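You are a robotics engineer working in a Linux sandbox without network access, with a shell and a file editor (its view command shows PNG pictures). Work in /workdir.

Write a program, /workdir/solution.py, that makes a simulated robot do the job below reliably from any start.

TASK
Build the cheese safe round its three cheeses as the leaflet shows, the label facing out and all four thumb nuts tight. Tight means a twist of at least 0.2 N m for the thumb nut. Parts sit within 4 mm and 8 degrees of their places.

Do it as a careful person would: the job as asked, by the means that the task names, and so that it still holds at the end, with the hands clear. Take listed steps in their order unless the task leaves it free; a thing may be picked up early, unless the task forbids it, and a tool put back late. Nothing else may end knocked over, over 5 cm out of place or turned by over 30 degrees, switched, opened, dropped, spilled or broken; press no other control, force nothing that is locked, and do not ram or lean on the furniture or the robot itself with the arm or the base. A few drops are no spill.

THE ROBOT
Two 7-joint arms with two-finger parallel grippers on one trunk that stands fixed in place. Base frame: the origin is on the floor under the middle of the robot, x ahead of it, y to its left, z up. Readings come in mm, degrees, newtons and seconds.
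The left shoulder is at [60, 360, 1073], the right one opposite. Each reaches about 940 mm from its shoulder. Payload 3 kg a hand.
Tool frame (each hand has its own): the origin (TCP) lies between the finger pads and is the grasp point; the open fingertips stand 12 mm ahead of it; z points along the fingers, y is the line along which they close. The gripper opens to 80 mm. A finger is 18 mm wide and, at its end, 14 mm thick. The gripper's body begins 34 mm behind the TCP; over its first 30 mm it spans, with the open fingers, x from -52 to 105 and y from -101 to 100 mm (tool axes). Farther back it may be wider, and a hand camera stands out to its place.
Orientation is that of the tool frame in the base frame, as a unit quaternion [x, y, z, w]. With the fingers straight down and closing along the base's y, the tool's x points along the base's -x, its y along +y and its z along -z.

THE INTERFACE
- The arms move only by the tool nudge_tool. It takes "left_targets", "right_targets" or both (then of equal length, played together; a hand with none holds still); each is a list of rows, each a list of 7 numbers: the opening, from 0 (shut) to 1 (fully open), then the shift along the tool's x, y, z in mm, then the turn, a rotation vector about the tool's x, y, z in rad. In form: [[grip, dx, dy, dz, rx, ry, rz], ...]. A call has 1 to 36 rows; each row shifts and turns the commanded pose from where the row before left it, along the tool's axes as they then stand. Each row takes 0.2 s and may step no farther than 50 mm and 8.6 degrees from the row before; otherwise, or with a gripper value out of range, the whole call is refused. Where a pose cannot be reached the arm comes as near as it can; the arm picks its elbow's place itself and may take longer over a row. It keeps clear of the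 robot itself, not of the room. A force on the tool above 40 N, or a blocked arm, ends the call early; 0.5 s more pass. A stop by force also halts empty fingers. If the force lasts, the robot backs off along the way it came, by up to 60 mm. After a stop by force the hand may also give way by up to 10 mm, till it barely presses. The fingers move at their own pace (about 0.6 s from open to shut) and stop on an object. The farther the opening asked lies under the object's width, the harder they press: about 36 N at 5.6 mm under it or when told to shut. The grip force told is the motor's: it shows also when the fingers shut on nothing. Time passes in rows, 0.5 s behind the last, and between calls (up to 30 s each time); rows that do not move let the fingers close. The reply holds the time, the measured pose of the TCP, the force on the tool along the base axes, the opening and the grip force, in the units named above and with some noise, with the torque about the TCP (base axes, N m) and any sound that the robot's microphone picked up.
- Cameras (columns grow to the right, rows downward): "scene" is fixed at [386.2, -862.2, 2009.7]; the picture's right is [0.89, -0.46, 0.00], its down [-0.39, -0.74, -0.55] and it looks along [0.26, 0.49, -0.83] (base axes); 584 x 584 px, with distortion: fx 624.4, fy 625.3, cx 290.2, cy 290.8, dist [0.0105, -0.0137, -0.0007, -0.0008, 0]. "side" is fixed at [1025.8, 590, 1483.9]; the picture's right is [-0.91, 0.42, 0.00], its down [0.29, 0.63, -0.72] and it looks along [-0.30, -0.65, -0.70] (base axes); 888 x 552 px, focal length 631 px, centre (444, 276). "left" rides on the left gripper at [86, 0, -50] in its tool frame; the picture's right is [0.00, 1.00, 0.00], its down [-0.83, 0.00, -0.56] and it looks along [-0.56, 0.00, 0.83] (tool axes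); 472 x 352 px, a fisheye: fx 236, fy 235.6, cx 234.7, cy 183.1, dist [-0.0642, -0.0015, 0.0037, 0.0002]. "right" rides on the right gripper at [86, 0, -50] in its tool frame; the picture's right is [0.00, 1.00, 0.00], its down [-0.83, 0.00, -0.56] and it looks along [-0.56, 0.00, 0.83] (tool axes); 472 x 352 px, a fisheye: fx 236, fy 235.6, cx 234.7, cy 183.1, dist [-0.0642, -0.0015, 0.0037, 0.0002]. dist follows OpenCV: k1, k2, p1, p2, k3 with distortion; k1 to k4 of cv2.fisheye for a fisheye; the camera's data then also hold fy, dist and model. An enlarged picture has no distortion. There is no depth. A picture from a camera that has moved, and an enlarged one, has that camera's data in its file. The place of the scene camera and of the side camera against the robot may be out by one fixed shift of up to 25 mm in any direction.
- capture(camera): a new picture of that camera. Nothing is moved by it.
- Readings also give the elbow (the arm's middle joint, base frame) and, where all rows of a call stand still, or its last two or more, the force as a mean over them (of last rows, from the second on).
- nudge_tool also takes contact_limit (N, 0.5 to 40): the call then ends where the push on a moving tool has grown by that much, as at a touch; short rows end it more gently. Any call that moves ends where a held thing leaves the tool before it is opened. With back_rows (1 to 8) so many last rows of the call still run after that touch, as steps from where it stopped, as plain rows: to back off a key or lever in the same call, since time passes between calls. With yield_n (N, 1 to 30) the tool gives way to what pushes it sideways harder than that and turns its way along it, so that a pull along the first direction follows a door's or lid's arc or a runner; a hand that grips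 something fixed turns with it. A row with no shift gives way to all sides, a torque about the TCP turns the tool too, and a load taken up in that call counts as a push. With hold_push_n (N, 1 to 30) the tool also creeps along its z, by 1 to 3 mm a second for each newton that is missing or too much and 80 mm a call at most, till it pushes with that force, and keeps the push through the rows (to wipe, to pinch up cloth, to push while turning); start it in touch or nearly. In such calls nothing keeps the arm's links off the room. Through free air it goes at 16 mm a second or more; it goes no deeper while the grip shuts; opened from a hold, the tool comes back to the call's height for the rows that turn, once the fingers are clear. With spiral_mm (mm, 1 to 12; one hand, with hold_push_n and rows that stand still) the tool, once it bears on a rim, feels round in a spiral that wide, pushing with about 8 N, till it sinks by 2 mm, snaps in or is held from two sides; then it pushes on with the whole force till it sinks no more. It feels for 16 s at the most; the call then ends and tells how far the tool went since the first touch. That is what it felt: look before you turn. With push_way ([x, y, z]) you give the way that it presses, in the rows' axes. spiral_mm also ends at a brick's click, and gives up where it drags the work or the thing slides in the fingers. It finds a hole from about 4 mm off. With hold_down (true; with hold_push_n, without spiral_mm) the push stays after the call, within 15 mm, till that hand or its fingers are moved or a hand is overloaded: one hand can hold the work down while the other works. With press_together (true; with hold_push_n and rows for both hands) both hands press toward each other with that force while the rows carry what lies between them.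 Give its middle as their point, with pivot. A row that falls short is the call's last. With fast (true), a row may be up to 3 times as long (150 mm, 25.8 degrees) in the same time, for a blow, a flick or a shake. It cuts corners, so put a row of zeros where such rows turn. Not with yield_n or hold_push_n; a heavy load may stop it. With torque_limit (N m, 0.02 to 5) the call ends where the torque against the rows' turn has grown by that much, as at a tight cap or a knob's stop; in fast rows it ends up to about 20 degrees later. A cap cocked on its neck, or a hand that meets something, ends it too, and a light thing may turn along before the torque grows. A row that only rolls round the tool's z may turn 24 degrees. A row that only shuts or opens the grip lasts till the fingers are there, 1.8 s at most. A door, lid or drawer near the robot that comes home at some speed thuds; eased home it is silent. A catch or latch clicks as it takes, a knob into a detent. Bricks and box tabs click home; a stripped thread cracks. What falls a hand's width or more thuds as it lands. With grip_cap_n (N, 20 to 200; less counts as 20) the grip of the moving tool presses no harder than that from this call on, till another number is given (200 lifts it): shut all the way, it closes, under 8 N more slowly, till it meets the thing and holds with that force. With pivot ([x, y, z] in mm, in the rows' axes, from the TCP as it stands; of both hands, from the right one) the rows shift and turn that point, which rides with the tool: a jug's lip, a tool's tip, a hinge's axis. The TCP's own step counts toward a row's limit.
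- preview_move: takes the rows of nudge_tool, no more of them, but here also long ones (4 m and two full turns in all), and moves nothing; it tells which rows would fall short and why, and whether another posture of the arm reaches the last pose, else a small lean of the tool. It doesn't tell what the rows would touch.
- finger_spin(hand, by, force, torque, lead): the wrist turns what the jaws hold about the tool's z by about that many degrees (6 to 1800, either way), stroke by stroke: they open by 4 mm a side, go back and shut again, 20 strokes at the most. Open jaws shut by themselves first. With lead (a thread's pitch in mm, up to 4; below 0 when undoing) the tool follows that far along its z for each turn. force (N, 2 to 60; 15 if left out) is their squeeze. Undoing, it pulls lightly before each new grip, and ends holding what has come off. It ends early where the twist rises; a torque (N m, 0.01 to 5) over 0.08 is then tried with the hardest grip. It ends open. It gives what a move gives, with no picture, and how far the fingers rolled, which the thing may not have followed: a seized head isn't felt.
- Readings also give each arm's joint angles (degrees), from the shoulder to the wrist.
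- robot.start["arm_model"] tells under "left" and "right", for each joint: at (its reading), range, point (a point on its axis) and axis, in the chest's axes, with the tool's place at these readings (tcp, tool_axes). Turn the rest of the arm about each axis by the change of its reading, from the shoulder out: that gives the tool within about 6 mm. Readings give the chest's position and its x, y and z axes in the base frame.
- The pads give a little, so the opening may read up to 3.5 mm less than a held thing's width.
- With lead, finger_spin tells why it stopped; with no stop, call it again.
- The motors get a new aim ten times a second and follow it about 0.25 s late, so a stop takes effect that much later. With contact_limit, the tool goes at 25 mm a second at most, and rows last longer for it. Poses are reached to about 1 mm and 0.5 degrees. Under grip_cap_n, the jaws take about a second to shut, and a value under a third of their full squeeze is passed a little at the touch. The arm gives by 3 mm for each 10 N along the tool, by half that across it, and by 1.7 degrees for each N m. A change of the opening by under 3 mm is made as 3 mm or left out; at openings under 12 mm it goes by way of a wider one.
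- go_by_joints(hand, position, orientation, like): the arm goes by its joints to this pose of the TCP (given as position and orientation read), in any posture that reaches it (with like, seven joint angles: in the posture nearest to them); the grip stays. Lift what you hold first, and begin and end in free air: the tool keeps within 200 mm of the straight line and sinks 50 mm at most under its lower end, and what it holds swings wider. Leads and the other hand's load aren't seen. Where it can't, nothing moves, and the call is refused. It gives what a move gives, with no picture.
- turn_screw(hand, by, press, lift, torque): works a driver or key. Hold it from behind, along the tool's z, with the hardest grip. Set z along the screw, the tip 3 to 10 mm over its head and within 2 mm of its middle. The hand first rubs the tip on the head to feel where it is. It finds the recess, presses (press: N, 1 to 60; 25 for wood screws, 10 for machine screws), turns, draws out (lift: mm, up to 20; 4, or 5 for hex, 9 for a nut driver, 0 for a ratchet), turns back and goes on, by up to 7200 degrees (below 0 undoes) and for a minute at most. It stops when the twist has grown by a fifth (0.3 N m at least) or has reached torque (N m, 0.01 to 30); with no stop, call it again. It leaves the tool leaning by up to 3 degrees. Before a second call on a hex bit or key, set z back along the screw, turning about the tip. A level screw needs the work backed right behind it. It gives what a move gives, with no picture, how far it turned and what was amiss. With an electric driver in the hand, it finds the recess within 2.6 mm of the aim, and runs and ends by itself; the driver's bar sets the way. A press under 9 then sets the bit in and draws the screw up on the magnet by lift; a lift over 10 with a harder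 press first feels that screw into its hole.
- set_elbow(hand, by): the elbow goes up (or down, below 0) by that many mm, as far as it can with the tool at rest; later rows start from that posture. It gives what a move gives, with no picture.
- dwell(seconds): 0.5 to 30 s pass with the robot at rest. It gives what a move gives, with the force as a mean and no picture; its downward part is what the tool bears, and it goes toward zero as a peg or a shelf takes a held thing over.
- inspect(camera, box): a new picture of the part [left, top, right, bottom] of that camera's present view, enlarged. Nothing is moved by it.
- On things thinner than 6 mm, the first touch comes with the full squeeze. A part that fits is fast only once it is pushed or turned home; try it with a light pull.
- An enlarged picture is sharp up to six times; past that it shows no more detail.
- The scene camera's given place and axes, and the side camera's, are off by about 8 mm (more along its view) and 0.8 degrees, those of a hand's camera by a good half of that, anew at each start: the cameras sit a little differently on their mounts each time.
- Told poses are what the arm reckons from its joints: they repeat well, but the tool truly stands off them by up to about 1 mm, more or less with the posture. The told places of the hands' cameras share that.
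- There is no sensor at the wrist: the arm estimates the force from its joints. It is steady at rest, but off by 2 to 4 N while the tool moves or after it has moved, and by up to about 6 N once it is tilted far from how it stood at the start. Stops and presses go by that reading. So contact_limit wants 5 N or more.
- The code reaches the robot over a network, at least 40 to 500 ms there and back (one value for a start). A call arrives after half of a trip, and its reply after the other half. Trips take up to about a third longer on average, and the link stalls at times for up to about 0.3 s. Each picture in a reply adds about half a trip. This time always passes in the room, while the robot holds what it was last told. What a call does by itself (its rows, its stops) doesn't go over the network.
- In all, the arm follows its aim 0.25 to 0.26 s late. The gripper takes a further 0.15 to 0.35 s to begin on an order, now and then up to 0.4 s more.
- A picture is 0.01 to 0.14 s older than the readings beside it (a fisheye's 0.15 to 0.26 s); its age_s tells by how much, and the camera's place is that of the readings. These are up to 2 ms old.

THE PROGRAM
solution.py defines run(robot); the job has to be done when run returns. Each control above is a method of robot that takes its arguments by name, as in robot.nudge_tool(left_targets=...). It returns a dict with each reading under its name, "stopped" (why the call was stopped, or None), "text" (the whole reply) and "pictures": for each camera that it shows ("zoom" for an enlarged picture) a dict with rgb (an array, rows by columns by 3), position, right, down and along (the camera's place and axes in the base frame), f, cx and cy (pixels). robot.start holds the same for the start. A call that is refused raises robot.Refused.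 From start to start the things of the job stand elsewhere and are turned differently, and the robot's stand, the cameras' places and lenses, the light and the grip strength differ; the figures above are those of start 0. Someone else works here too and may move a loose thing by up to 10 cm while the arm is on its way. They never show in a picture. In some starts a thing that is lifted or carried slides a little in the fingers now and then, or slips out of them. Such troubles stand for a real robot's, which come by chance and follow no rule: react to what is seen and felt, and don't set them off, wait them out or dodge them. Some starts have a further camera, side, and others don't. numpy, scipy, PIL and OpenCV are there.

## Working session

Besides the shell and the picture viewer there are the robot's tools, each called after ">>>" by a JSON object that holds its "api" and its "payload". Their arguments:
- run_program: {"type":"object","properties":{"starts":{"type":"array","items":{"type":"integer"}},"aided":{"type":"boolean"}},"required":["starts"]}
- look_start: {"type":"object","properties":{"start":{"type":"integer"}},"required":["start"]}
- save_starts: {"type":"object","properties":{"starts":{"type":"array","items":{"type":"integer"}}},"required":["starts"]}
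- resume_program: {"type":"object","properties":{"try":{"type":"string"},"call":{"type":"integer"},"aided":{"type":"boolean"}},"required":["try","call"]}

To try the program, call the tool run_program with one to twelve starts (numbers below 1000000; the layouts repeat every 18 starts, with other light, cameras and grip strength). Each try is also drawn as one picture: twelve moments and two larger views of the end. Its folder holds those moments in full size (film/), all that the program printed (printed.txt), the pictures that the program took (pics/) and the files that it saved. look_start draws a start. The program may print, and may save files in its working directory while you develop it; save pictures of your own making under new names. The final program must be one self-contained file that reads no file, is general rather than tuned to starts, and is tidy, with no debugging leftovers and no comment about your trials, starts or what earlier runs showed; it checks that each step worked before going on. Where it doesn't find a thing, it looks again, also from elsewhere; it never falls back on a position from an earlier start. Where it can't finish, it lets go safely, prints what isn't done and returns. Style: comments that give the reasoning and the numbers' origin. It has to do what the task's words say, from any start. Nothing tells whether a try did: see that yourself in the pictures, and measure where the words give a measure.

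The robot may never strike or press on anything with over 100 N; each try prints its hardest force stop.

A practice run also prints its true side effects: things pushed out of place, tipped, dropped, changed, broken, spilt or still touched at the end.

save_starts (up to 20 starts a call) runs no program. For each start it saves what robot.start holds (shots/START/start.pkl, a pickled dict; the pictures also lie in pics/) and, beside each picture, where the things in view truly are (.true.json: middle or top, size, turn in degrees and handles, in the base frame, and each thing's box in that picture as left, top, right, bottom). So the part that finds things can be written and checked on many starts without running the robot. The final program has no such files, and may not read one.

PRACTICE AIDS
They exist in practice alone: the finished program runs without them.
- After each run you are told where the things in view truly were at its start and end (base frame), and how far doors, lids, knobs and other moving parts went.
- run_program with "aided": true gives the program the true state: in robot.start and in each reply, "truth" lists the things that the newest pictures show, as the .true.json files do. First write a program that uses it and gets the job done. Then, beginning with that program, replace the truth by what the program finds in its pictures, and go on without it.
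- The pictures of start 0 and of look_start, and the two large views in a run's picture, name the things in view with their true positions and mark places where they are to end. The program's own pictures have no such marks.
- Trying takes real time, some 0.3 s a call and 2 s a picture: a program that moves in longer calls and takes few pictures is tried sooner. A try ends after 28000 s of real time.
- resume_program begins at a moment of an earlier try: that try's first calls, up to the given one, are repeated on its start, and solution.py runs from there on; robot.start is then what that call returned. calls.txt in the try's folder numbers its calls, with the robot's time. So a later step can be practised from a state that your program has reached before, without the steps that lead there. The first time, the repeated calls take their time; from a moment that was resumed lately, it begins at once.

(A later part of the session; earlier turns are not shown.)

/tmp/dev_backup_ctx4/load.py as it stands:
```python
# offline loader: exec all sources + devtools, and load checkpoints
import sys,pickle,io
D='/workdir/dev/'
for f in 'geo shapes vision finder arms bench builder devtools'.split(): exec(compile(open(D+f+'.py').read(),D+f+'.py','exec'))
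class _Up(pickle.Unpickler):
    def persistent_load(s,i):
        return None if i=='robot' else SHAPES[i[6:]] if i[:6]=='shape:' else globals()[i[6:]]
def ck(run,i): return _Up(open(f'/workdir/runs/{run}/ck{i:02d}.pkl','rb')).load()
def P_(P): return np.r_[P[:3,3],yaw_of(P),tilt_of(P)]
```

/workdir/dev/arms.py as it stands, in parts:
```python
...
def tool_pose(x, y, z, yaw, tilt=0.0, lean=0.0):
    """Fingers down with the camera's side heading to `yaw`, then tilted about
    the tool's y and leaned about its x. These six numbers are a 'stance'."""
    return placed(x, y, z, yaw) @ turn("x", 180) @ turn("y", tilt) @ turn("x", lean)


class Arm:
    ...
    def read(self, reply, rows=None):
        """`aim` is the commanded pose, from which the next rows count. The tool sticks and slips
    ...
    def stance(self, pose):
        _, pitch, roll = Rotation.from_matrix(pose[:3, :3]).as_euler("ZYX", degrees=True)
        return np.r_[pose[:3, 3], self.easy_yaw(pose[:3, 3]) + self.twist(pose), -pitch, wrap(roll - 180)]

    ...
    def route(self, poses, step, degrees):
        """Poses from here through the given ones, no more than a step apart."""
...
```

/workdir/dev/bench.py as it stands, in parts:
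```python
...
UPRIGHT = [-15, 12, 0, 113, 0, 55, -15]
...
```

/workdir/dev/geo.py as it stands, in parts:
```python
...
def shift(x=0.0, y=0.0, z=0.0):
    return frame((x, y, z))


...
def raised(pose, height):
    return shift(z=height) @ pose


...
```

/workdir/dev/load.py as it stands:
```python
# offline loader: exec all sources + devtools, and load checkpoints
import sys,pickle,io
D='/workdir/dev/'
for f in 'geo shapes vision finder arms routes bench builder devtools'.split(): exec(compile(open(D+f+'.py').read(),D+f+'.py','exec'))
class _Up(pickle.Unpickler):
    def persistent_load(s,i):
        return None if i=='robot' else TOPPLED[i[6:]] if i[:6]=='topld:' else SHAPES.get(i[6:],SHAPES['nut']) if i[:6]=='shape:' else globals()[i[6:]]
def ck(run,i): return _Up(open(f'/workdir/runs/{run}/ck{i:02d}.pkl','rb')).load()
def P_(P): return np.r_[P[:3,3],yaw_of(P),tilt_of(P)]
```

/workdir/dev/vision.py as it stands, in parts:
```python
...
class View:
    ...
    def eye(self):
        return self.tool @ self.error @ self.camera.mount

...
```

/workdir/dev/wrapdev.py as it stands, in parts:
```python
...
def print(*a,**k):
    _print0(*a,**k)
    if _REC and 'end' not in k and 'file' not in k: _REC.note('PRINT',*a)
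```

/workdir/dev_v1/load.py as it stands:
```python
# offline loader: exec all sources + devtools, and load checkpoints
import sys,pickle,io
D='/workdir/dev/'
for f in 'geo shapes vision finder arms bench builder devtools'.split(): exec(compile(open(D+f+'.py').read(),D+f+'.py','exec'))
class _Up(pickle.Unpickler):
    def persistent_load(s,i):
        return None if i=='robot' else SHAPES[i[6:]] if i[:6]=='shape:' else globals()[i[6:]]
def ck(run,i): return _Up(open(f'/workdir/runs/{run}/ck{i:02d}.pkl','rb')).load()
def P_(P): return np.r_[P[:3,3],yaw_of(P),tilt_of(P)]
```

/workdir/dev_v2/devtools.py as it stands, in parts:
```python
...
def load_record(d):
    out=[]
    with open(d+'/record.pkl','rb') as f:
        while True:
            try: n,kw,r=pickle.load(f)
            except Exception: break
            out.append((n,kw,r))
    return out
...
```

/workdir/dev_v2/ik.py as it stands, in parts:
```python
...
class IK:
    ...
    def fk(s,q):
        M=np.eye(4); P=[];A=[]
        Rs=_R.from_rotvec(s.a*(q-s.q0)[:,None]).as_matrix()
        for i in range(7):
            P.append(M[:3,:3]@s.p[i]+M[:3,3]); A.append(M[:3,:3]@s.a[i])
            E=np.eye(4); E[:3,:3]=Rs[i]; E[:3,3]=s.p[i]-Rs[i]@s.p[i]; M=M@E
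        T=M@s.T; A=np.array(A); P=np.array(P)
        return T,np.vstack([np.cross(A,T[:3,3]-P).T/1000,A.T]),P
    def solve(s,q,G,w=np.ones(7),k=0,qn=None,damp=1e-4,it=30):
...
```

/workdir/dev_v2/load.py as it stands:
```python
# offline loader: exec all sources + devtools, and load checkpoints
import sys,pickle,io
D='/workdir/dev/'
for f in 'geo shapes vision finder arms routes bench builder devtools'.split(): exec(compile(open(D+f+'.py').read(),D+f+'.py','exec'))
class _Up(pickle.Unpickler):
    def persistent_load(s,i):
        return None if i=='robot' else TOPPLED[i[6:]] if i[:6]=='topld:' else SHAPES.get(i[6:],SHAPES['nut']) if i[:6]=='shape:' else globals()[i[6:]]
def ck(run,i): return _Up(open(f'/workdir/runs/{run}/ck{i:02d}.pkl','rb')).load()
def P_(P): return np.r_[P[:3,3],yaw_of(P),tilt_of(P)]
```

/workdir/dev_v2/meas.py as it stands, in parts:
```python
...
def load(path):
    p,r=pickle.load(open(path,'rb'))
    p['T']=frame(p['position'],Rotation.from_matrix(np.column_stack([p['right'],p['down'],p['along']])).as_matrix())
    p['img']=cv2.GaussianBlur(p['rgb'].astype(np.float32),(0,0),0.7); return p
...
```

```bash
cd /workdir/dev; cat > /tmp/j3.py <<'E'
exec(open('/workdir/dev/load.py').read()); exec(open('/workdir/dev/ik.py').read())
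np.set_printoptions(suppress=True,precision=0,linewidth=200)
st=pickle.load(open('/workdir/shots/0/start.pkl','rb')); A=Arm('left',st); K=IK(st['arm_model']['left'])
def follow(q,P,poses):
    A.aim=P; worst=99; j6=99; ey=999
    for Q in A.route(poses,30,6)[1:]:
        q,e=K.solve(q,Q)
        m=np.degrees(np.minimum(q-K.rng[:,0],K.rng[:,1]-q)).min()
        worst=min(worst,m if e<2e-3 else -10); j6=min(j6,np.degrees(q[5])); ey=min(ey,K.fk(q)[2][3][1])
    return q,np.array([worst,j6,ey])
def swivels(q,P,n=14,d=.25):
    out=[]
    for sg in (-1,1):
        r=q.copy(); l=[]
        for i in range(n):
            for _ in range(5):
                J=K.fk(r)[1]; v=np.linalg.svd(J)[2][-1]
                if l or _: v*=np.sign(v@prev)
                else: v*=sg*np.sign(v[0])
                prev=v; r,e=K.solve(r+v*d/5,P)
            if e>2e-3 or np.minimum(r-K.rng[:,0],K.rng[:,1]-r).min()<.05: break
            l.append(r)
        out+= l[::-1]+[q] if sg<0 else l
    return out
if __name__=='__main__':
  C=tool_pose(500,250,860,90,0,-90)
  q0=K.solve(np.radians([17,60,34,128,-137,113,71]),C,it=99)[0]
  for q in swivels(q0,C,8):
    res=[]
    for y,yaw in product((-40,60,200,400),(65,90,115,135)):
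        pick=tool_pose(520,y,744,yaw,0,-90)
        q1,m1=follow(q,C,[pick@shift(z=-45),pick,raised(pick,32)])
        ms=[]
        for tilt,hx,hy in ((-45,760,30),(-35,780,-50),(-45,700,-60)):
            q2,m2=follow(q1,raised(pick,32),[tool_pose(hx,hy,885,90,tilt)]); ms.append(m2)
        res.append(np.minimum(m1,np.min(ms,0)))
    res=np.array(res); qr,mr=follow(q,C,[A.rest])
    print(np.degrees(q),'E',K.fk(q)[2][3],'| margin',res[:,0].round().astype(int),'j6',res[:,1].min().round(),'ey',res[:,2].min().round(),'rest',np.degrees(qr),mr)
E
python3 /tmp/j3.py | cut -c1-420
```

```text
[  -3.   24.   23.  162. -162.   97.   83.] E [ 259.  337. 1331.] | margin [-10   6   9   9 -10 -10  10  10 -10 -10  11  12 -10 -10 -10 -10] j6 -33.0 ey 115.0 rest [-27.  11.  17. 113.  -4.  57.  -8.] [  8.  33. 339.]
[   8.   23.   15.  161. -159.   95.   86.] E [ 250.  313. 1334.] | margin [-10   9  12  12 -10 -10  14  13 -10 -10 -10  15 -10 -10 -10 -10] j6 -33.0 ey 113.0 rest [-16.  10.   6. 113.  -1.  57. -10.] [ 10.  32. 318.]
[  18.   22.    6.  161. -156.   94.   89.] E [ 242.  291. 1335.] | margin [-10 -10  15  14 -10 -10  16  15 -10 -10 -10 -10 -10 -10 -10 -10] j6 -33.0 ey 101.0 rest [ -6.  10.  -5. 113.   1.  57. -11.] [ 12.  32. 300.]
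[  29.   22.   -3.  161. -154.   92.   92.] E [ 232.  269. 1335.] | margin [-10 -10  16  15 -10 -10 -10  16 -10 -10 -10 -10 -10 -10 -10 -10] j6 -33.0 ey 90.0 rest [  4.  10. -16. 113.   3.  57. -13.] [ 13.  32. 283.]
[  40.   23.  -12.  160. -151.   90.   95.] E [ 221.  248. 1334.] | margin [-10 -10 -10  16 -10 -10 -10 -10 -10 -10 -10 -10 -10 -10 -10 -10] j6 -33.0 ey 80.0 rest [ 13.  11. -25. 113.   6.  57. -15.] [ 14.  32. 266.]
[  50.   24.  -20.  160. -149.   88.   98.] E [ 209.  226. 1331.] | margin [-10 -10 -10 -10 -10 -10 -10 -10 -10 -10 -10 -10 -10 -10 -10 -10] j6 -33.0 ey 71.0 rest [ 22.  12. -35. 113.   8.  57. -16.] [ 14.  31. 247.]
[  60.   26.  -28.  160. -146.   86.  101.] E [ 195.  202. 1325.] | margin [-10 -10 -10 -10 -10 -10 -10 -10 -10 -10 -10 -10 -10 -10 -10 -10] j6 -33.0 ey 62.0 rest [ 30.  14. -43. 113.  11.  57. -18.] [ 15.  31. 227.]
[  71.   29.  -36.  159. -144.   82.  105.] E [ 177.  176. 1317.] | margin [-10 -10 -10 -10 -10 -10 -10 -10 -10 -10 -10 -10 -10 -10 -10 -10] j6 -33.0 ey 56.0 rest [ 36.  15. -50. 113.  14.  58. -20.] [ 15.  30. 203.]
[  80.   34.  -43.  158. -141.   78.  110.] E [ 154.  148. 1303.] | margin [-10 -10 -10 -10 -10 -10 -10 -10 -10 -10 -10 -10 -10 -10 -10 -10] j6 -33.0 ey 50.0 rest [ 41.  17. -55. 113.  16.  58. -22.] [ 14.  29. 174.]
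```

```bash
cd /workdir/dev; cat > /tmp/j4.py <<'E'
src=open('/tmp/j3.py').read().split("if __name__")[0]; exec(src)
import sys
for y,yaw in product((-40,40,120,250),(70,90,110,135)):
    pick=tool_pose(520,y,776,yaw,0,-90); seen=[]; print('pick',y,yaw)
    for like in ([17,60,34,128,-137,113,71],[-85,-62,145,124,-90,59,90]):
        q0,e=K.solve(np.radians(like),pick,it=99)
        if e>2e-3: print('  none'); continue
        out=[]
        for q in swivels(q0,pick,7,.35):
            ms=[follow(q,pick,[tool_pose(hx,hy,885,90,tilt)])[1] for tilt,hx,hy in ((-45,760,30),(-35,780,-50),(-45,700,-60))]
            m=np.min(ms,0); E=K.fk(q)[2][3]
            if m[0]>3 and m[1]>8: out.append(f'{np.degrees(q).round().astype(int).tolist()} E{E} m{m}')
        print('   ',len(out),*out[::max(1,len(out)-1)],sep='  ')
E
python3 /tmp/j4.py | cut -c1-220
```

```text
pick -40 70
     0
     0
pick -40 90
     1  [10, 65, 42, 122, -155, 108, 56] E[ 358.  253. 1153.] m[ 10.  16. 272.]
     0
pick -40 110
     2  [14, 73, 48, 110, -140, 121, 55] E[ 354.  224. 1112.] m[  4.  28. 242.]  [22, 66, 40, 109, -129, 114, 61] E[ 330.  192. 1145.] m[ 11.  16. 209.]
     0
pick -40 135
     2  [28, 77, 44, 86, -114, 127, 58] E[ 316.  158. 1089.] m[  7.  24. 174.]  [36, 71, 33, 85, -103, 119, 60] E[ 294.  135. 1112.] m[ 12.  13. 149.]
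     0
pick 40 70
     0
     0
pick 40 90
     0
     0
pick 40 110
     2  [6, 67, 46, 123, -140, 120, 61] E[ 366.  269. 1143.] m[  7.  23. 286.]  [15, 60, 38, 122, -130, 113, 67] E[ 342.  230. 1175.] m[ 12.  10. 247.]
     0
pick 40 135
     2  [18, 70, 44, 103, -112, 126, 66] E[ 344.  207. 1124.] m[  8.  21. 221.]  [27, 64, 33, 102, -102, 117, 68] E[ 319.  177. 1151.] m[ 13.  10. 190.]
     0
pick 120 70
     0
     0
pick 120 90
     0
     0
pick 120 110
     2  [-10, 69, 48, 134, -153, 125, 58] E[ 381.  356. 1133.] m[  3.  28. 330.]  [-1, 61, 43, 133, -142, 119, 66] E[ 368.  312. 1171.] m[ 10.  16. 327.]
     0
pick 120 135
     2  [1, 72, 50, 117, -123, 132, 67] E[ 376.  290. 1119.] m[  4.  29. 303.]  [10, 64, 42, 116, -112, 124, 71] E[ 358.  253. 1154.] m[  9.  18. 266.]
     0
pick 250 70
     0
     0
pick 250 90
     0
     0
pick 250 110
     1  [-22, 59, 40, 147, -160, 119, 65] E[ 360.  427. 1182.] m[  5.  14. 330.]
     0
pick 250 135
     2  [-12, 63, 45, 133, -126, 126, 73] E[ 373.  370. 1164.] m[  7.  21. 330.]  [-2, 56, 37, 132, -117, 118, 78] E[ 360.  323. 1197.] m[ 12.   9. 329.]
     0
```

```bash
cd /workdir/dev; cat > bik.py <<'E'
# batched min-norm IK
def b_rot(a,t):
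    K_=np.array([[0,-a[2],a[1]],[a[2],0,-a[0]],[-a[1],a[0],0]]); return np.eye(3)+np.sin(t)[:,None,None]*K_+(1-np.cos(t))[:,None,None]*(K_@K_)
def b_fk(K,q):
    n=len(q); R=np.tile(np.eye(3),(n,1,1)); t=np.zeros((n,3)); P=[];A=[]
    for i in range(7):
        P.append(R@K.p[i]+t); A.append(R@K.a[i]); E=b_rot(K.a[i],q[:,i]-K.q0[i])
        t=t+np.einsum('nij,nj->ni',R,K.p[i]-E@K.p[i]); R=R@E
    t=t+R@K.T[:3,3]; R=R@K.T[:3,:3]; P=np.stack(P,1); A=np.stack(A,1)
    return R,t,np.concatenate([np.cross(A,t[:,None]-P)/1000,A],2).transpose(0,2,1),P
def b_pose(s):
    return Rotation.from_euler('ZYX',np.column_stack([s[:,3],-s[:,4],s[:,5]+180]),degrees=True).as_matrix(),s[:,:3]
def b_solve(K,q,s,it=3):
    G,g=b_pose(s)
    for i in range(it+1):
        R,t,J,P=b_fk(K,q); e=np.column_stack([(g-t)/1000,Rotation.from_matrix(G@R.transpose(0,2,1)).as_rotvec()])
        if i==it: break
        d=np.einsum('nji,nj->ni',J,np.linalg.solve(J@J.transpose(0,2,1)+1e-4*np.eye(6),e[...,None])[...,0])
        d*=np.minimum(1,.3/np.abs(d).max(1).clip(1e-9))[:,None]; q=np.clip(q+d,*K.rng.T)
    return q,np.abs(e).max(1),P[:,3]
def b_follow(K,q,a,b,n=24):
    m=np.full((len(q),4),999.)
    for i in range(1,n+1):
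        q,e,E=b_solve(K,q,a+(b-a)*i/n)
        lim=np.degrees(np.minimum(q-K.rng[:,0],K.rng[:,1]-q)).min(1)
        m=np.minimum(m,np.column_stack([np.where(e<4e-3,lim,-10),np.degrees(q[:,5]),E[:,1],np.degrees(np.abs(q[:,1]))]))
    return q,m
E
cat > /tmp/j5.py <<'E'
src=open('/tmp/j3.py').read().split("if __name__")[0]; exec(src); exec(open('/workdir/dev/bik.py').read())
import time,sys
rng=np.random.default_rng(int(sys.argv[1]))
qr=K.solve(np.radians(UPRIGHT),A.rest,it=99)[0]; SW=np.array(swivels(qr,A.rest,12,.25)); print(np.degrees(SW[[0,-1]]),len(SW))
rest=A.stance(A.rest)
PICKS=[(520,y,744,yaw,0,-90) for y in(-30,70,200) for yaw in(80,105,135)]
HO=[(760,30,885,90,-45,0),(780,-50,885,90,-35,0),(690,-70,885,90,-45,0)]
def evaluate(X,detail=False):
    n=len(X); q=SW[np.clip(X[:,0].round().astype(int),0,len(SW)-1)]; T=X[:,1:7]; U=X[:,7:13]
    q,m0=b_follow(K,q,np.tile(rest,(n,1)),T)
    k=len(PICKS); q=np.repeat(q,k,0); T=np.repeat(T,k,0); U=np.repeat(U,k,0); Pk=np.tile(PICKS,(n,1)).astype(float)
    H=Pk.copy(); H[:,0]-=45*np.sin(np.radians(H[:,3])); H[:,1]+=45*np.cos(np.radians(H[:,3]))
    q,m1=b_follow(K,q,T,H); q,m=b_follow(K,q,H,Pk,2); m1=np.minimum(m,m1); L=Pk+[0,0,32,0,0,0]
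    q,m2=b_follow(K,q,L,U); ms=np.minimum(m1,m2)
    for h in HO: ms=np.minimum(ms,b_follow(K,q,U,np.tile(h,(n*k,1)),18)[1])
    ms=np.minimum(ms.reshape(n,k,4),m0[:,None])
    sc=np.minimum(np.minimum(ms[...,0],ms[...,1]-8),(ms[...,2]-70)/4).clip(-10,15)
    return (ms,) if detail else sc.mean(1)+.5*sc.min(1)
lo=np.array([0,560,0,900,80,-45,-90,600,-40,850,60,-50,-60]); hi=np.array([len(SW)-1,760,470,1020,230,30,20,780,300,980,230,20,40])
X=rng.uniform(lo,hi,(500,13)); t=time.time(); S=evaluate(X)
for g in range(9):
    o=np.argsort(-S)[:25]; X,S=X[o],S[o]; print(g,S[:3].round(1).tolist(),X[0],round(time.time()-t),flush=True)
    Y=(X[rng.integers(0,25,200)]+rng.normal(size=(200,13))*(hi-lo)*.15*.8**g).clip(lo,hi); X=np.vstack([X,Y]); S=np.r_[S,evaluate(Y)]
o=np.argsort(-S)[:3]
for i in o: print(S[i],X[i],np.degrees(SW[int(round(X[i,0]))])); print(evaluate(X[i:i+1],True)[0][0].T)
E
(python3 /tmp/j5.py 1 > /tmp/j5a.txt &  python3 /tmp/j5.py 2 > /tmp/j5b.txt; wait); cat /tmp/j5a.txt /tmp/j5b.txt
```

```text
[[-81.  65.  95. 108. -65.  87.  28.]
 [ 59.  63. -94. 108.  63.  85. -49.]] 25
0 [11.8, 10.4, 9.4] [ 12. 580. 241. 995. 230.  -9. -57. 704.  86. 865. 149.   6.  29.] 8
1 [13.2, 12.8, 11.8] [  12.  663.  167. 1017.  151.    7.  -83.  605.  106.  926.  149.    0.   40.] 11
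2 [14.3, 13.9, 13.6] [ 11. 603. 199. 926. 175. -34. -62. 754.  68. 861. 190.  -5.  38.] 13
3 [14.4, 14.3, 14.3] [ 11. 565. 149. 993. 202.  -1. -89. 722. 147. 866. 156.  16.  24.] 17
4 [14.4, 14.4, 14.3] [ 11. 565. 149. 993. 202.  -1. -89. 722. 147. 866. 156.  16.  24.] 20
5 [14.4, 14.4, 14.4] [ 10. 588.  73. 982. 193.  -7. -88. 734. 139. 869. 133.  15.  13.] 23
6 [14.7, 14.7, 14.7] [ 11. 575. 320. 980. 224. -24. -80. 722. 152. 868. 175.  17.  32.] 26
7 [14.9, 14.8, 14.8] [ 11. 583. 223. 981. 197. -22. -86. 725.  78. 850. 191.   4.  22.] 29
8 [14.9, 14.9, 14.9] [ 11. 560. 280. 974. 226. -31. -81. 727. 129. 858. 157.  20.  38.] 32
15.056154786130131 [ 10. 560. 112. 918. 194.  -8. -90. 679. 172. 867. 179.  -1.  32.] [-32.  11.  22. 113.  -5.  57.  -7.]
[[ 22.  18.  15.  16.  20.  16.   5.  24.  18.]
 [ 27.  30.  33.  25.  29.  32.  24.  26.  30.]
 [139. 117.  92. 164. 148. 130. 165. 165. 165.]
 [  8.   8.   8.   8.   8.   8.   8.   8.   8.]]
15.045301084857357 [ 11. 565. 277. 973. 220. -31. -87. 721. 132. 866. 150.  20.  40.] [-22.  10.  12. 113.  -3.  57.  -9.]
[[ 22.  23.  20.  16.  25.  21.   6.  26.  24.]
 [ 28.  30.  33.  27.  29.  32.  26.  28.  30.]
 [138. 116.  91. 162. 146. 128. 195. 185. 177.]
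 [  6.   6.   6.   6.   6.   6.   6.   6.   6.]]
14.989871180998238 [ 11. 560. 278. 980. 230. -30. -90. 709. 144. 857. 152.  20.  34.] [-22.  10.  12. 113.  -3.  57.  -9.]
[[ 22.  23.  19.  16.  25.  20.   6.  25.  23.]
 [ 28.  31.  33.  27.  29.  32.  27.  28.  31.]
 [138. 116.  91. 162. 146. 128. 194. 185. 177.]
 [  6.   6.   6.   6.   6.   6.   6.   6.   6.]]
[[-81.  65.  95. 108. -65.  87.  28.]
 [ 59.  63. -94. 108.  63.  85. -49.]] 25
0 [13.4, 10.0, 9.9] [ 11. 678. 294. 983. 214. -27. -73. 670. 153. 975. 181.   2.  37.] 8
1 [13.4, 12.6, 11.6] [ 11. 678. 294. 983. 214. -27. -73. 670. 153. 975. 181.   2.  37.] 11
2 [13.9, 13.7, 13.4] [  11.  657.  340. 1009.  218.  -27.  -66.  647.   56.  968.  149.   15.   28.] 14
3 [15.1, 14.2, 14.0] [ 12. 676.   0. 954.  99. -45. -90. 675. -35. 954. 170.   5.  17.] 17
4 [15.1, 15.1, 15.0] [ 12. 676.   0. 954.  99. -45. -90. 675. -35. 954. 170.   5.  17.] 20
5 [15.4, 15.1, 15.1] [ 10. 696. 253. 951. 198. -44. -85. 640. 142. 958. 187.   8.  27.] 23
6 [15.5, 15.4, 15.3] [ 10. 697. 338. 951. 206. -45. -89. 649. 178. 956. 166.  14.  28.] 26
7 [15.5, 15.4, 15.4] [ 10. 697. 338. 951. 206. -45. -89. 649. 178. 956. 166.  14.  28.] 29
8 [15.5, 15.5, 15.5] [ 10. 700. 256. 948. 188. -39. -90. 629. 120. 951. 185.  12.  24.] 32
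15.59825810984615 [ 10. 689. 240. 951. 194. -45. -90. 660. 132. 956. 185.  13.  23.] [-32.  11.  22. 113.  -5.  57.  -7.]
[[ 23.  22.  17.  17.  24.  19.   6.  26.  22.]
 [ 24.  28.  31.  24.  26.  30.  23.  24.  27.]
 [136. 117.  94. 160. 147. 131. 192. 184. 180.]
 [  9.   9.   9.   9.   9.   9.   9.   9.   9.]]
15.573489270041199 [ 11. 657.  28. 947. 130. -40. -88. 639. -40. 960. 140.   7.   7.] [-22.  10.  12. 113.  -3.  57.  -9.]
[[ 23.  21.  15.  17.  23.  18.   6.  25.  22.]
 [ 27.  31.  34.  26.  29.  32.  25.  27.  30.]
 [136. 117.  95. 159. 144. 129. 192. 180. 175.]
 [  6.   6.   6.   6.   6.   6.   6.   6.   6.]]
15.57110821655321 [ 10. 690. 324. 944. 203. -44. -90. 646. 183. 958. 166.  12.  21.] [-32.  11.  22. 113.  -5.  57.  -7.]
[[ 23.  25.  20.  17.  27.  22.   6.  26.  25.]
 [ 25.  27.  30.  25.  26.  29.  26.  25.  27.]
 [137. 117.  94. 160. 147. 131. 191. 184. 180.]
 [  9.   9.   9.   9.   9.   9.   9.   9.   9.]]
```

```bash
cd /workdir/dev; cat > /tmp/j6.py <<'E'
s=open('/tmp/j5.py').read().split("lo=np.array")[0]
s=s.replace("q,m1=b_follow(K,q,T,H);","H2=H.copy(); H2[:,2]=T[:,2]; q,m1=b_follow(K,q,T,H2,16); q,m=b_follow(K,q,H2,H,8); m1=np.minimum(m,m1);")
s=s.replace("for y in(-30,70,200) for yaw in(80,105,135)","for y in(-30,70,170,300) for yaw in(75,90,105,135)")
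exec(s)
def show(x):
    print(x); print(evaluate(np.array([x],float),True)[0][0].T[:3])
for T in ([640,250,940,180,0,-90],[640,250,940,180,-30,-90],[640,250,940,200,-30,-90],[640,150,940,160,-30,-90]):
  for sw in (10,11,12,13):
    x=[sw,*T,670,70,960,180,10,25]; ms=evaluate(np.array([x],float),True)[0][0]; print(x,ms[:,0].round().astype(int),ms[:,1].min().round(),ms[:,2].min().round())
for U in ([670,70,960,180,0,0],[670,70,960,180,0,20],[670,70,960,150,0,20],[670,70,940,180,-20,30],[670,70,900,180,-40,40],[670,70,960,135,0,0],[670,70,960,180,20,0]):
    x=[11,640,250,940,180,-30,-90,*U]; ms=evaluate(np.array([x],float),True)[0][0]; print(x,ms[:,0].round().astype(int),ms[:,1].min().round(),ms[:,2].min().round())
print(np.degrees(SW[9:15]))
E
python3 /tmp/j6.py 1
```

```text
[[-81.  65.  95. 108. -65.  87.  28.]
 [ 59.  63. -94. 108.  63.  85. -49.]] 25
[10, 640, 250, 940, 180, 0, -90, 670, 70, 960, 180, 10, 25] [ 11  18  16  14   3  21  19  16 -10  11  19  19 -10 -10   6  22] 22.0 97.0
[11, 640, 250, 940, 180, 0, -90, 670, 70, 960, 180, 10, 25] [ 14  23  21  19   6  23  23  21 -10  11  19  23 -10 -10   6  24] 22.0 89.0
[12, 640, 250, 940, 180, 0, -90, 670, 70, 960, 180, 10, 25] [ 18  26  25  24  10  23  27  26 -10  11  19  27 -10 -10   6  24] 22.0 80.0
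[13, 640, 250, 940, 180, 0, -90, 670, 70, 960, 180, 10, 25] [ 22  30  29  28  14  23  30  29 -10  11  19  30 -10 -10   6  24] 21.0 70.0
[10, 640, 250, 940, 180, -30, -90, 670, 70, 960, 180, 10, 25] [ 10  18  15  12   2  21  18  15 -10  11  19  18 -10 -10   6  21] 22.0 99.0
[11, 640, 250, 940, 180, -30, -90, 670, 70, 960, 180, 10, 25] [ 14  22  20  17   6  23  23  20 -10  11  19  23 -10 -10   6  24] 22.0 91.0
[12, 640, 250, 940, 180, -30, -90, 670, 70, 960, 180, 10, 25] [ 18  26  25  23  10  23  26  25 -10  11  19  26 -10 -10   6  24] 22.0 82.0
[13, 640, 250, 940, 180, -30, -90, 670, 70, 960, 180, 10, 25] [ 22  29  28  27  14  23  30  29 -10  11  19  30 -10 -10   6  24] 21.0 72.0
[10, 640, 250, 940, 200, -30, -90, 670, 70, 960, 180, 10, 25] [ 11  19  17  14   3  22  20  16 -10  11  19  19 -10 -10   6  22] 22.0 96.0
[11, 640, 250, 940, 200, -30, -90, 670, 70, 960, 180, 10, 25] [ 15  23  22  19   7  23  24  21 -10  11  19  23 -10 -10   6  24] 22.0 89.0
[12, 640, 250, 940, 200, -30, -90, 670, 70, 960, 180, 10, 25] [ 19  27  25  24  11  23  27  25 -10  11  19  27 -10 -10   6  24] 22.0 80.0
[13, 640, 250, 940, 200, -30, -90, 670, 70, 960, 180, 10, 25] [ 23  30  29  28  15  23  30  29 -10  11  19  30 -10 -10   6  24] 21.0 70.0
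[10, 640, 150, 940, 160, -30, -90, 670, 70, 960, 180, 10, 25] [ 11  18  15  12   3  21  19  15 -10  11  19  18 -10 -10   6  21] 22.0 100.0
[11, 640, 150, 940, 160, -30, -90, 670, 70, 960, 180, 10, 25] [ 14  22  20  17   6  23  23  20 -10  11  19  22 -10 -10   6  24] 22.0 92.0
[12, 640, 150, 940, 160, -30, -90, 670, 70, 960, 180, 10, 25] [ 18  26  24  22  10  23  26  24 -10  11  19  26 -10 -10   6  24] 22.0 83.0
[13, 640, 150, 940, 160, -30, -90, 670, 70, 960, 180, 10, 25] [ 22  29  28  27  14  23  30  28 -10  11  19  30 -10 -10   6  24] 21.0 73.0
[11, 640, 250, 940, 180, -30, -90, 670, 70, 960, 180, 0, 0] [ 14  19  18  16   6  20  19  18 -10  11  19  19 -10 -10   6  21] 16.0 91.0
[11, 640, 250, 940, 180, -30, -90, 670, 70, 960, 180, 0, 20] [ 14  20  19  16   6  23  21  19 -10  11  19  21 -10 -10   6  24] 21.0 91.0
[11, 640, 250, 940, 180, -30, -90, 670, 70, 960, 150, 0, 20] [ 14  24  22  19   6  23  24  22 -10  11  19  24 -10 -10   6  24] 4.0 91.0
[11, 640, 250, 940, 180, -30, -90, 670, 70, 940, 180, -20, 30] [ 14  16  14  12   6  18  16  14 -10  11  18  16 -10 -10   6  18] 8.0 91.0
[11, 640, 250, 940, 180, -30, -90, 670, 70, 900, 180, -40, 40] [  7 -10 -10 -10   6 -10 -10 -10 -10   7 -10 -10 -10 -10   6 -10] -33.0 91.0
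[11, 640, 250, 940, 180, -30, -90, 670, 70, 960, 135, 0, 0] [ 14  24  23  20   6  23  24  22 -10  11  19  24 -10 -10   6  24] 5.0 91.0
[11, 640, 250, 940, 180, -30, -90, 670, 70, 960, 180, 20, 0] [ 14  21  19  17   6  23  22  19 -10  11  19  21 -10 -10   6  23] 22.0 91.0
[[-41.  12.  32. 113.  -7.  57.  -6.]
 [-32.  11.  22. 113.  -5.  57.  -7.]
 [-22.  10.  12. 113.  -3.  57.  -9.]
 [-12.  10.   2. 113.  -0.  57. -10.]
 [ -3.  10.  -9. 113.   2.  57. -12.]
 [  7.  11. -19. 113.   4.  57. -14.]]
```

```bash
cd /workdir; cat runs/018_start48/printed.txt | cut -c1-700; grep -n -B22 -A6 "keeps its" runs/018_start48/log.txt | sed 's/ M\[[^]]*\]//g; s/  */ /g' | grep -v "make_out wide" | cut -c1-170; grep -c "keeps its" runs/01[78]*/printed.txt | grep -v ":0"
```

```text
0 look round 18; 1 clear the roof out of the way 33; 2 bring the base within reach 15; 3 rack 28; 4 slide the base to the work place 21; 5 goat cheese 21; 6 ashed cheese 23; 7 washed cheese 22; 8 post 1 67; 9 post 2 54; 10 post 3 62; 11 post 4 51; The left arm keeps its posture.
12 long panel 72; 13 short panel 73; Starting the step again: stopped in row 18 (right hand): the held thing left the tool; the commanded pose is now the measured one.
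14 short panel 276; 15 labelled panel 60; 16 roof 33; 17 nut 1 117; 18 nut 2 118; 19 nut 3 114; 20 nut 4 111; DONE 1397
245-[233 386] play r13 [722. -60.5 907.1 269.68 -0.16 0.16] w39.1 g0.1 F[ 1.9 -1.7 -0.3] l14 [ 639.5 469.7 1020.5 180. -0. -0.23] w39.1 g0.0 F[ 1. 0.8 -0.5] 
246-[234 386] fit post sup 0.99 d [ 1.06 -1.7 0.03 -0.03 0.02 -0.23] at [720.08 -58.34 739.54 179.69 0.04]
247-[235 387] play r1 [719.8 -57.6 887.7 269.68 -0.16 0.16] w39.1 g0.1 F[ 1.1 -1.4 -0.7] 
248-[236 390] play r7 [719.9 -58.6 861.5 269.68 -0.24 0.08] w39.1 g0.0 F[-0.5 -3.1 0.5] {'contact_limit': 7.0} 
249-[237 391] play r1 [719.9 -58.7 861.3 269.68 -0.24 0.08] w25.9 g25.8 F[-0.4 -3. 0.2] 
250-[238 392] play r2 [720. -58.4 885.3 269.68 -0.24 0.08] w25.9 g25.7 F[ 0.9 -0.3 -1.8] 
251-[239 398] play r26 [ 628.8 -350.1 1057.4 351.51 -0.42 -0.49] w25.9 g26.0 F[ 2.9 -0.8 -2.1] 
252-[240 398] hold post sup 0.96 d(tool) [-0.09 0.48 -0.24 0.11 0.16 0.26] at [ 0.41 0.24 121.52 0.38 0.2 90.27]
253-[241 399] play r2 [ 627.3 -350.1 1041.7 352.43 -0.24 0.1 ] w25.9 g26.5 F[ 0.6 -1.2 -1.5] 
254-[242 399] fit base sup 0.87 d [ 0.26 -0.19 -0.28 0.14 -0.02 -0.02] at [ 682.82 -454.84 739.72 -98.19 0.14]
255-[243 401] play r2 [ 627.9 -349.8 1030.8 352.43 -0.24 0.1 ] w25.9 g25.9 F[ 2.4 -2.6 0.4] 
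256-[244 403] play r8 [ 627.8 -350.8 1021.5 351.85 -0.43 -0.38] w25.9 g26.4 F[ 2. -2.4 0.6] {'contact_limit': 6.0} 
257-[245 409] play r28 [ 626.3 -351.3 886.6 351.86 -0.34 -0.02] w25.9 g25.8 F[ 1.2 -0.8 -1.4] {'contact_limit': 7.0} 
258-[246 412] stopped nudge_tool stopped in row 10 (right hand): the force on the tool changed by as much as was asked; the commanded pose now 
259-[246 412] play r10 [ 626.9 -350.7 875.1 351.86 -0.34 -0.02] w25.9 g26.4 F[ 1.5 -2. 1.2] {'contact_limit': 6.0} 
260-[247 413] play r1 [ 626.9 -350.7 875.1 351.86 -0.34 -0.02] w39.1 g0.0 F[ 2. -1.6 1.2] 
261-[248 414] play r3 [ 626.7 -350.4 920.1 351.85 -0.34 -0.02] w39.1 g0.0 F[ 1.1 -0.7 -1.1] 
262-[249 414] fit post sup 0.94 d [-0.55 -1.37 -1.38 -0.09 0.06 -0.05] at [ 625.79 -350.09 752.34 -98.25 0.11]
263-[249 414] ===== 12 long panel
264-[250 420] play r26 [ 630.3 -540. 1019.3 180.11 0.34 0.11] w39.1 g0.1 F[ 1.3 -1.1 0.3] 
265-[252 423] play l2 [ 639.6 469.5 1020.5 180. -0.11 -0.23] w39.1 g0.0 F[0.4 2.3 2.2] 
266-[253 423] REFUSED go_by_joints it found no way there; nothing moved
267:[253 423] PRINT The left arm keeps its posture.
268-[255 427] play l8 [677.4 214.1 893.1 182.3 -45.17 0.46] w19.1 g0.0 F[0.9 2.9 0. ] r2 [ 630.1 -538.7 1019.5 180.11 -0.34 0. ] w39.1 g0.0 F[ 1.9 -0.8 0. ] 
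269-[256 427] fit long panel sup 0.86 d [4.64 3.41 0.15 0.02 0.02 1.6 ] at [789.31 221.54 747.89 3.67 0.03]
270-[257 428] play l1 [691.5 215.6 884.7 183.32 -44.93 -0.36] w19.1 g0.0 F[ 0. 2.6 -1.4] 
271-[258 430] play l8 [714.5 216.7 861.1 183.65 -44.71 0.14] w19.1 g0.1 F[ 0.1 5.6 -0.3] {'contact_limit': 7.0} 
272-[259 431] play l1 [714.5 216.7 861.2 183.71 -44.7 0.29] w6.5 g26.5 F[ 0.3 5.2 -0.2] 
273-[260 434] play l8 [715. 216.8 892.5 183.79 -44.56 0.19] w6.5 g26.2 F[-1.1 4.6 -1.1] {'contact_limit': 10.0} 
runs/017_start29/printed.txt:9
runs/018_start39/printed.txt:1
runs/018_start41/printed.txt:1
runs/018_start42/printed.txt:1
runs/018_start48/printed.txt:1
```

```bash
cd /workdir; cat > /tmp/j7.py <<'E'
exec(open('/workdir/dev/load.py').read())
np.set_printoptions(suppress=True,precision=0,linewidth=200)
import glob
for d in sorted(glob.glob('/workdir/runs/018_start*')):
    rec=load_record(d); last=None; n=0
    for i,(nm,kw,r) in enumerate(rec):
        if not isinstance(r,dict): continue
        if nm=='preview_move':
            n+=1
            for k,v in r.items():
                if 'short' in k:
                    h=k.split()[0]; print(d[-2:],i,h,np.array(last[h+'_position']),np.array(last[h+'_joint angles']),v[:150])
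        elif 'left_position' in r: last=r
    print(d[-2:],'previews',n)
E
python3 /tmp/j7.py | cut -c1-260 | awk '!s[substr($0,1,3) substr($0,8,60)]++'
```

```text
38 previews 6
39 378 left [518.   2. 776.] [-84. -61. 141. 118. -91.  56.  84.] row 15, 16, 17 (row 15: joint 3, 6 at its end (1 is at the shoulder); short by 14.0 mm and 8.0 degrees; another posture of the arm reaches the last po
39 384 left [675. -74. 886.] [-144.  -57.  163.   62. -126.  -33.   93.] row 1, 2, 3, 4 (row 1: joint 3, 6 at its end (1 is at the shoulder); short by 6.0 mm and 7.0 degrees; another posture of the arm reaches the last pose
39 399 left [677. -52. 883.] [-146.  -54.  165.   68. -122.  -32.   84.] row 1, 2, 3, 4 (row 1: joint 3, 6 at its end (1 is at the shoulder); short by 11.0 mm and 6.0 degrees; another posture of the arm reaches the last pos
39 404 left [677. -51. 884.] [-147.  -54.  165.   69. -121.  -32.   83.] row 1, 2, 3, 4 (row 1: joint 3, 6 at its end (1 is at the shoulder); short by 14.0 mm and 6.0 degrees; another posture of the arm reaches the last pos
39 409 left [676. -50. 883.] [-147.  -54.  165.   69. -120.  -32.   82.] row 1, 2, 3, 4 (row 1: joint 3, 6 at its end (1 is at the shoulder); short by 15.0 mm and 6.0 degrees; another posture of the arm reaches the last pos
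39 previews 34
40 previews 4
41 276 right [592. 277. 780.] [ 48.  66.   2.  68. -45.  18.  59.] row 8, 9, 10, 11 (row 8: the arm is stretched; short by 4.0 mm and 1.0 degrees; another posture of the arm reaches the last pose)
41 759 left [522.  75. 776.] [-87. -58. 141. 125. -94.  57.  90.] row 13, 14, 15, 16, 17, 18 (row 13: joint 3, 5, 7 at its end (1 is at the shoulder); short by 10.0 mm and 9.0 degrees; another posture of the arm reac
41 previews 37
42 493 left [523.   2. 776.] [-84. -72. 137.  99. -43.  68.  53.] row 17, 18, 19, 20 (row 17: joint 3, 6 at its end (1 is at the shoulder); short by 11.0 mm and 10.0 degrees; another posture of the arm reaches the la
42 previews 18
43 previews 8
44 previews 0
45 405 right [ 829. -216.  781.] [ 19.  57. -10.  83.  -1.  16.  22.] row 9, 10, 11, 12 (row 9: the arm is stretched; short by 3.0 mm and 6.0 degrees; another posture of the arm reaches the last pose)
45 previews 25
46 previews 10
47 369 right [ 769. -103.  780.] [ -8.  73.  41.  60. -18.  62. -98.] row 12, 13, 14, 15, 16, 17, 18, 19, 20, 21, 22, 23, 24, 25 (row 12: the arm is stretched; short by 4.0 mm and 5.0 degrees; another posture of the arm 
47 previews 26
48 previews 16
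49 previews 0
```

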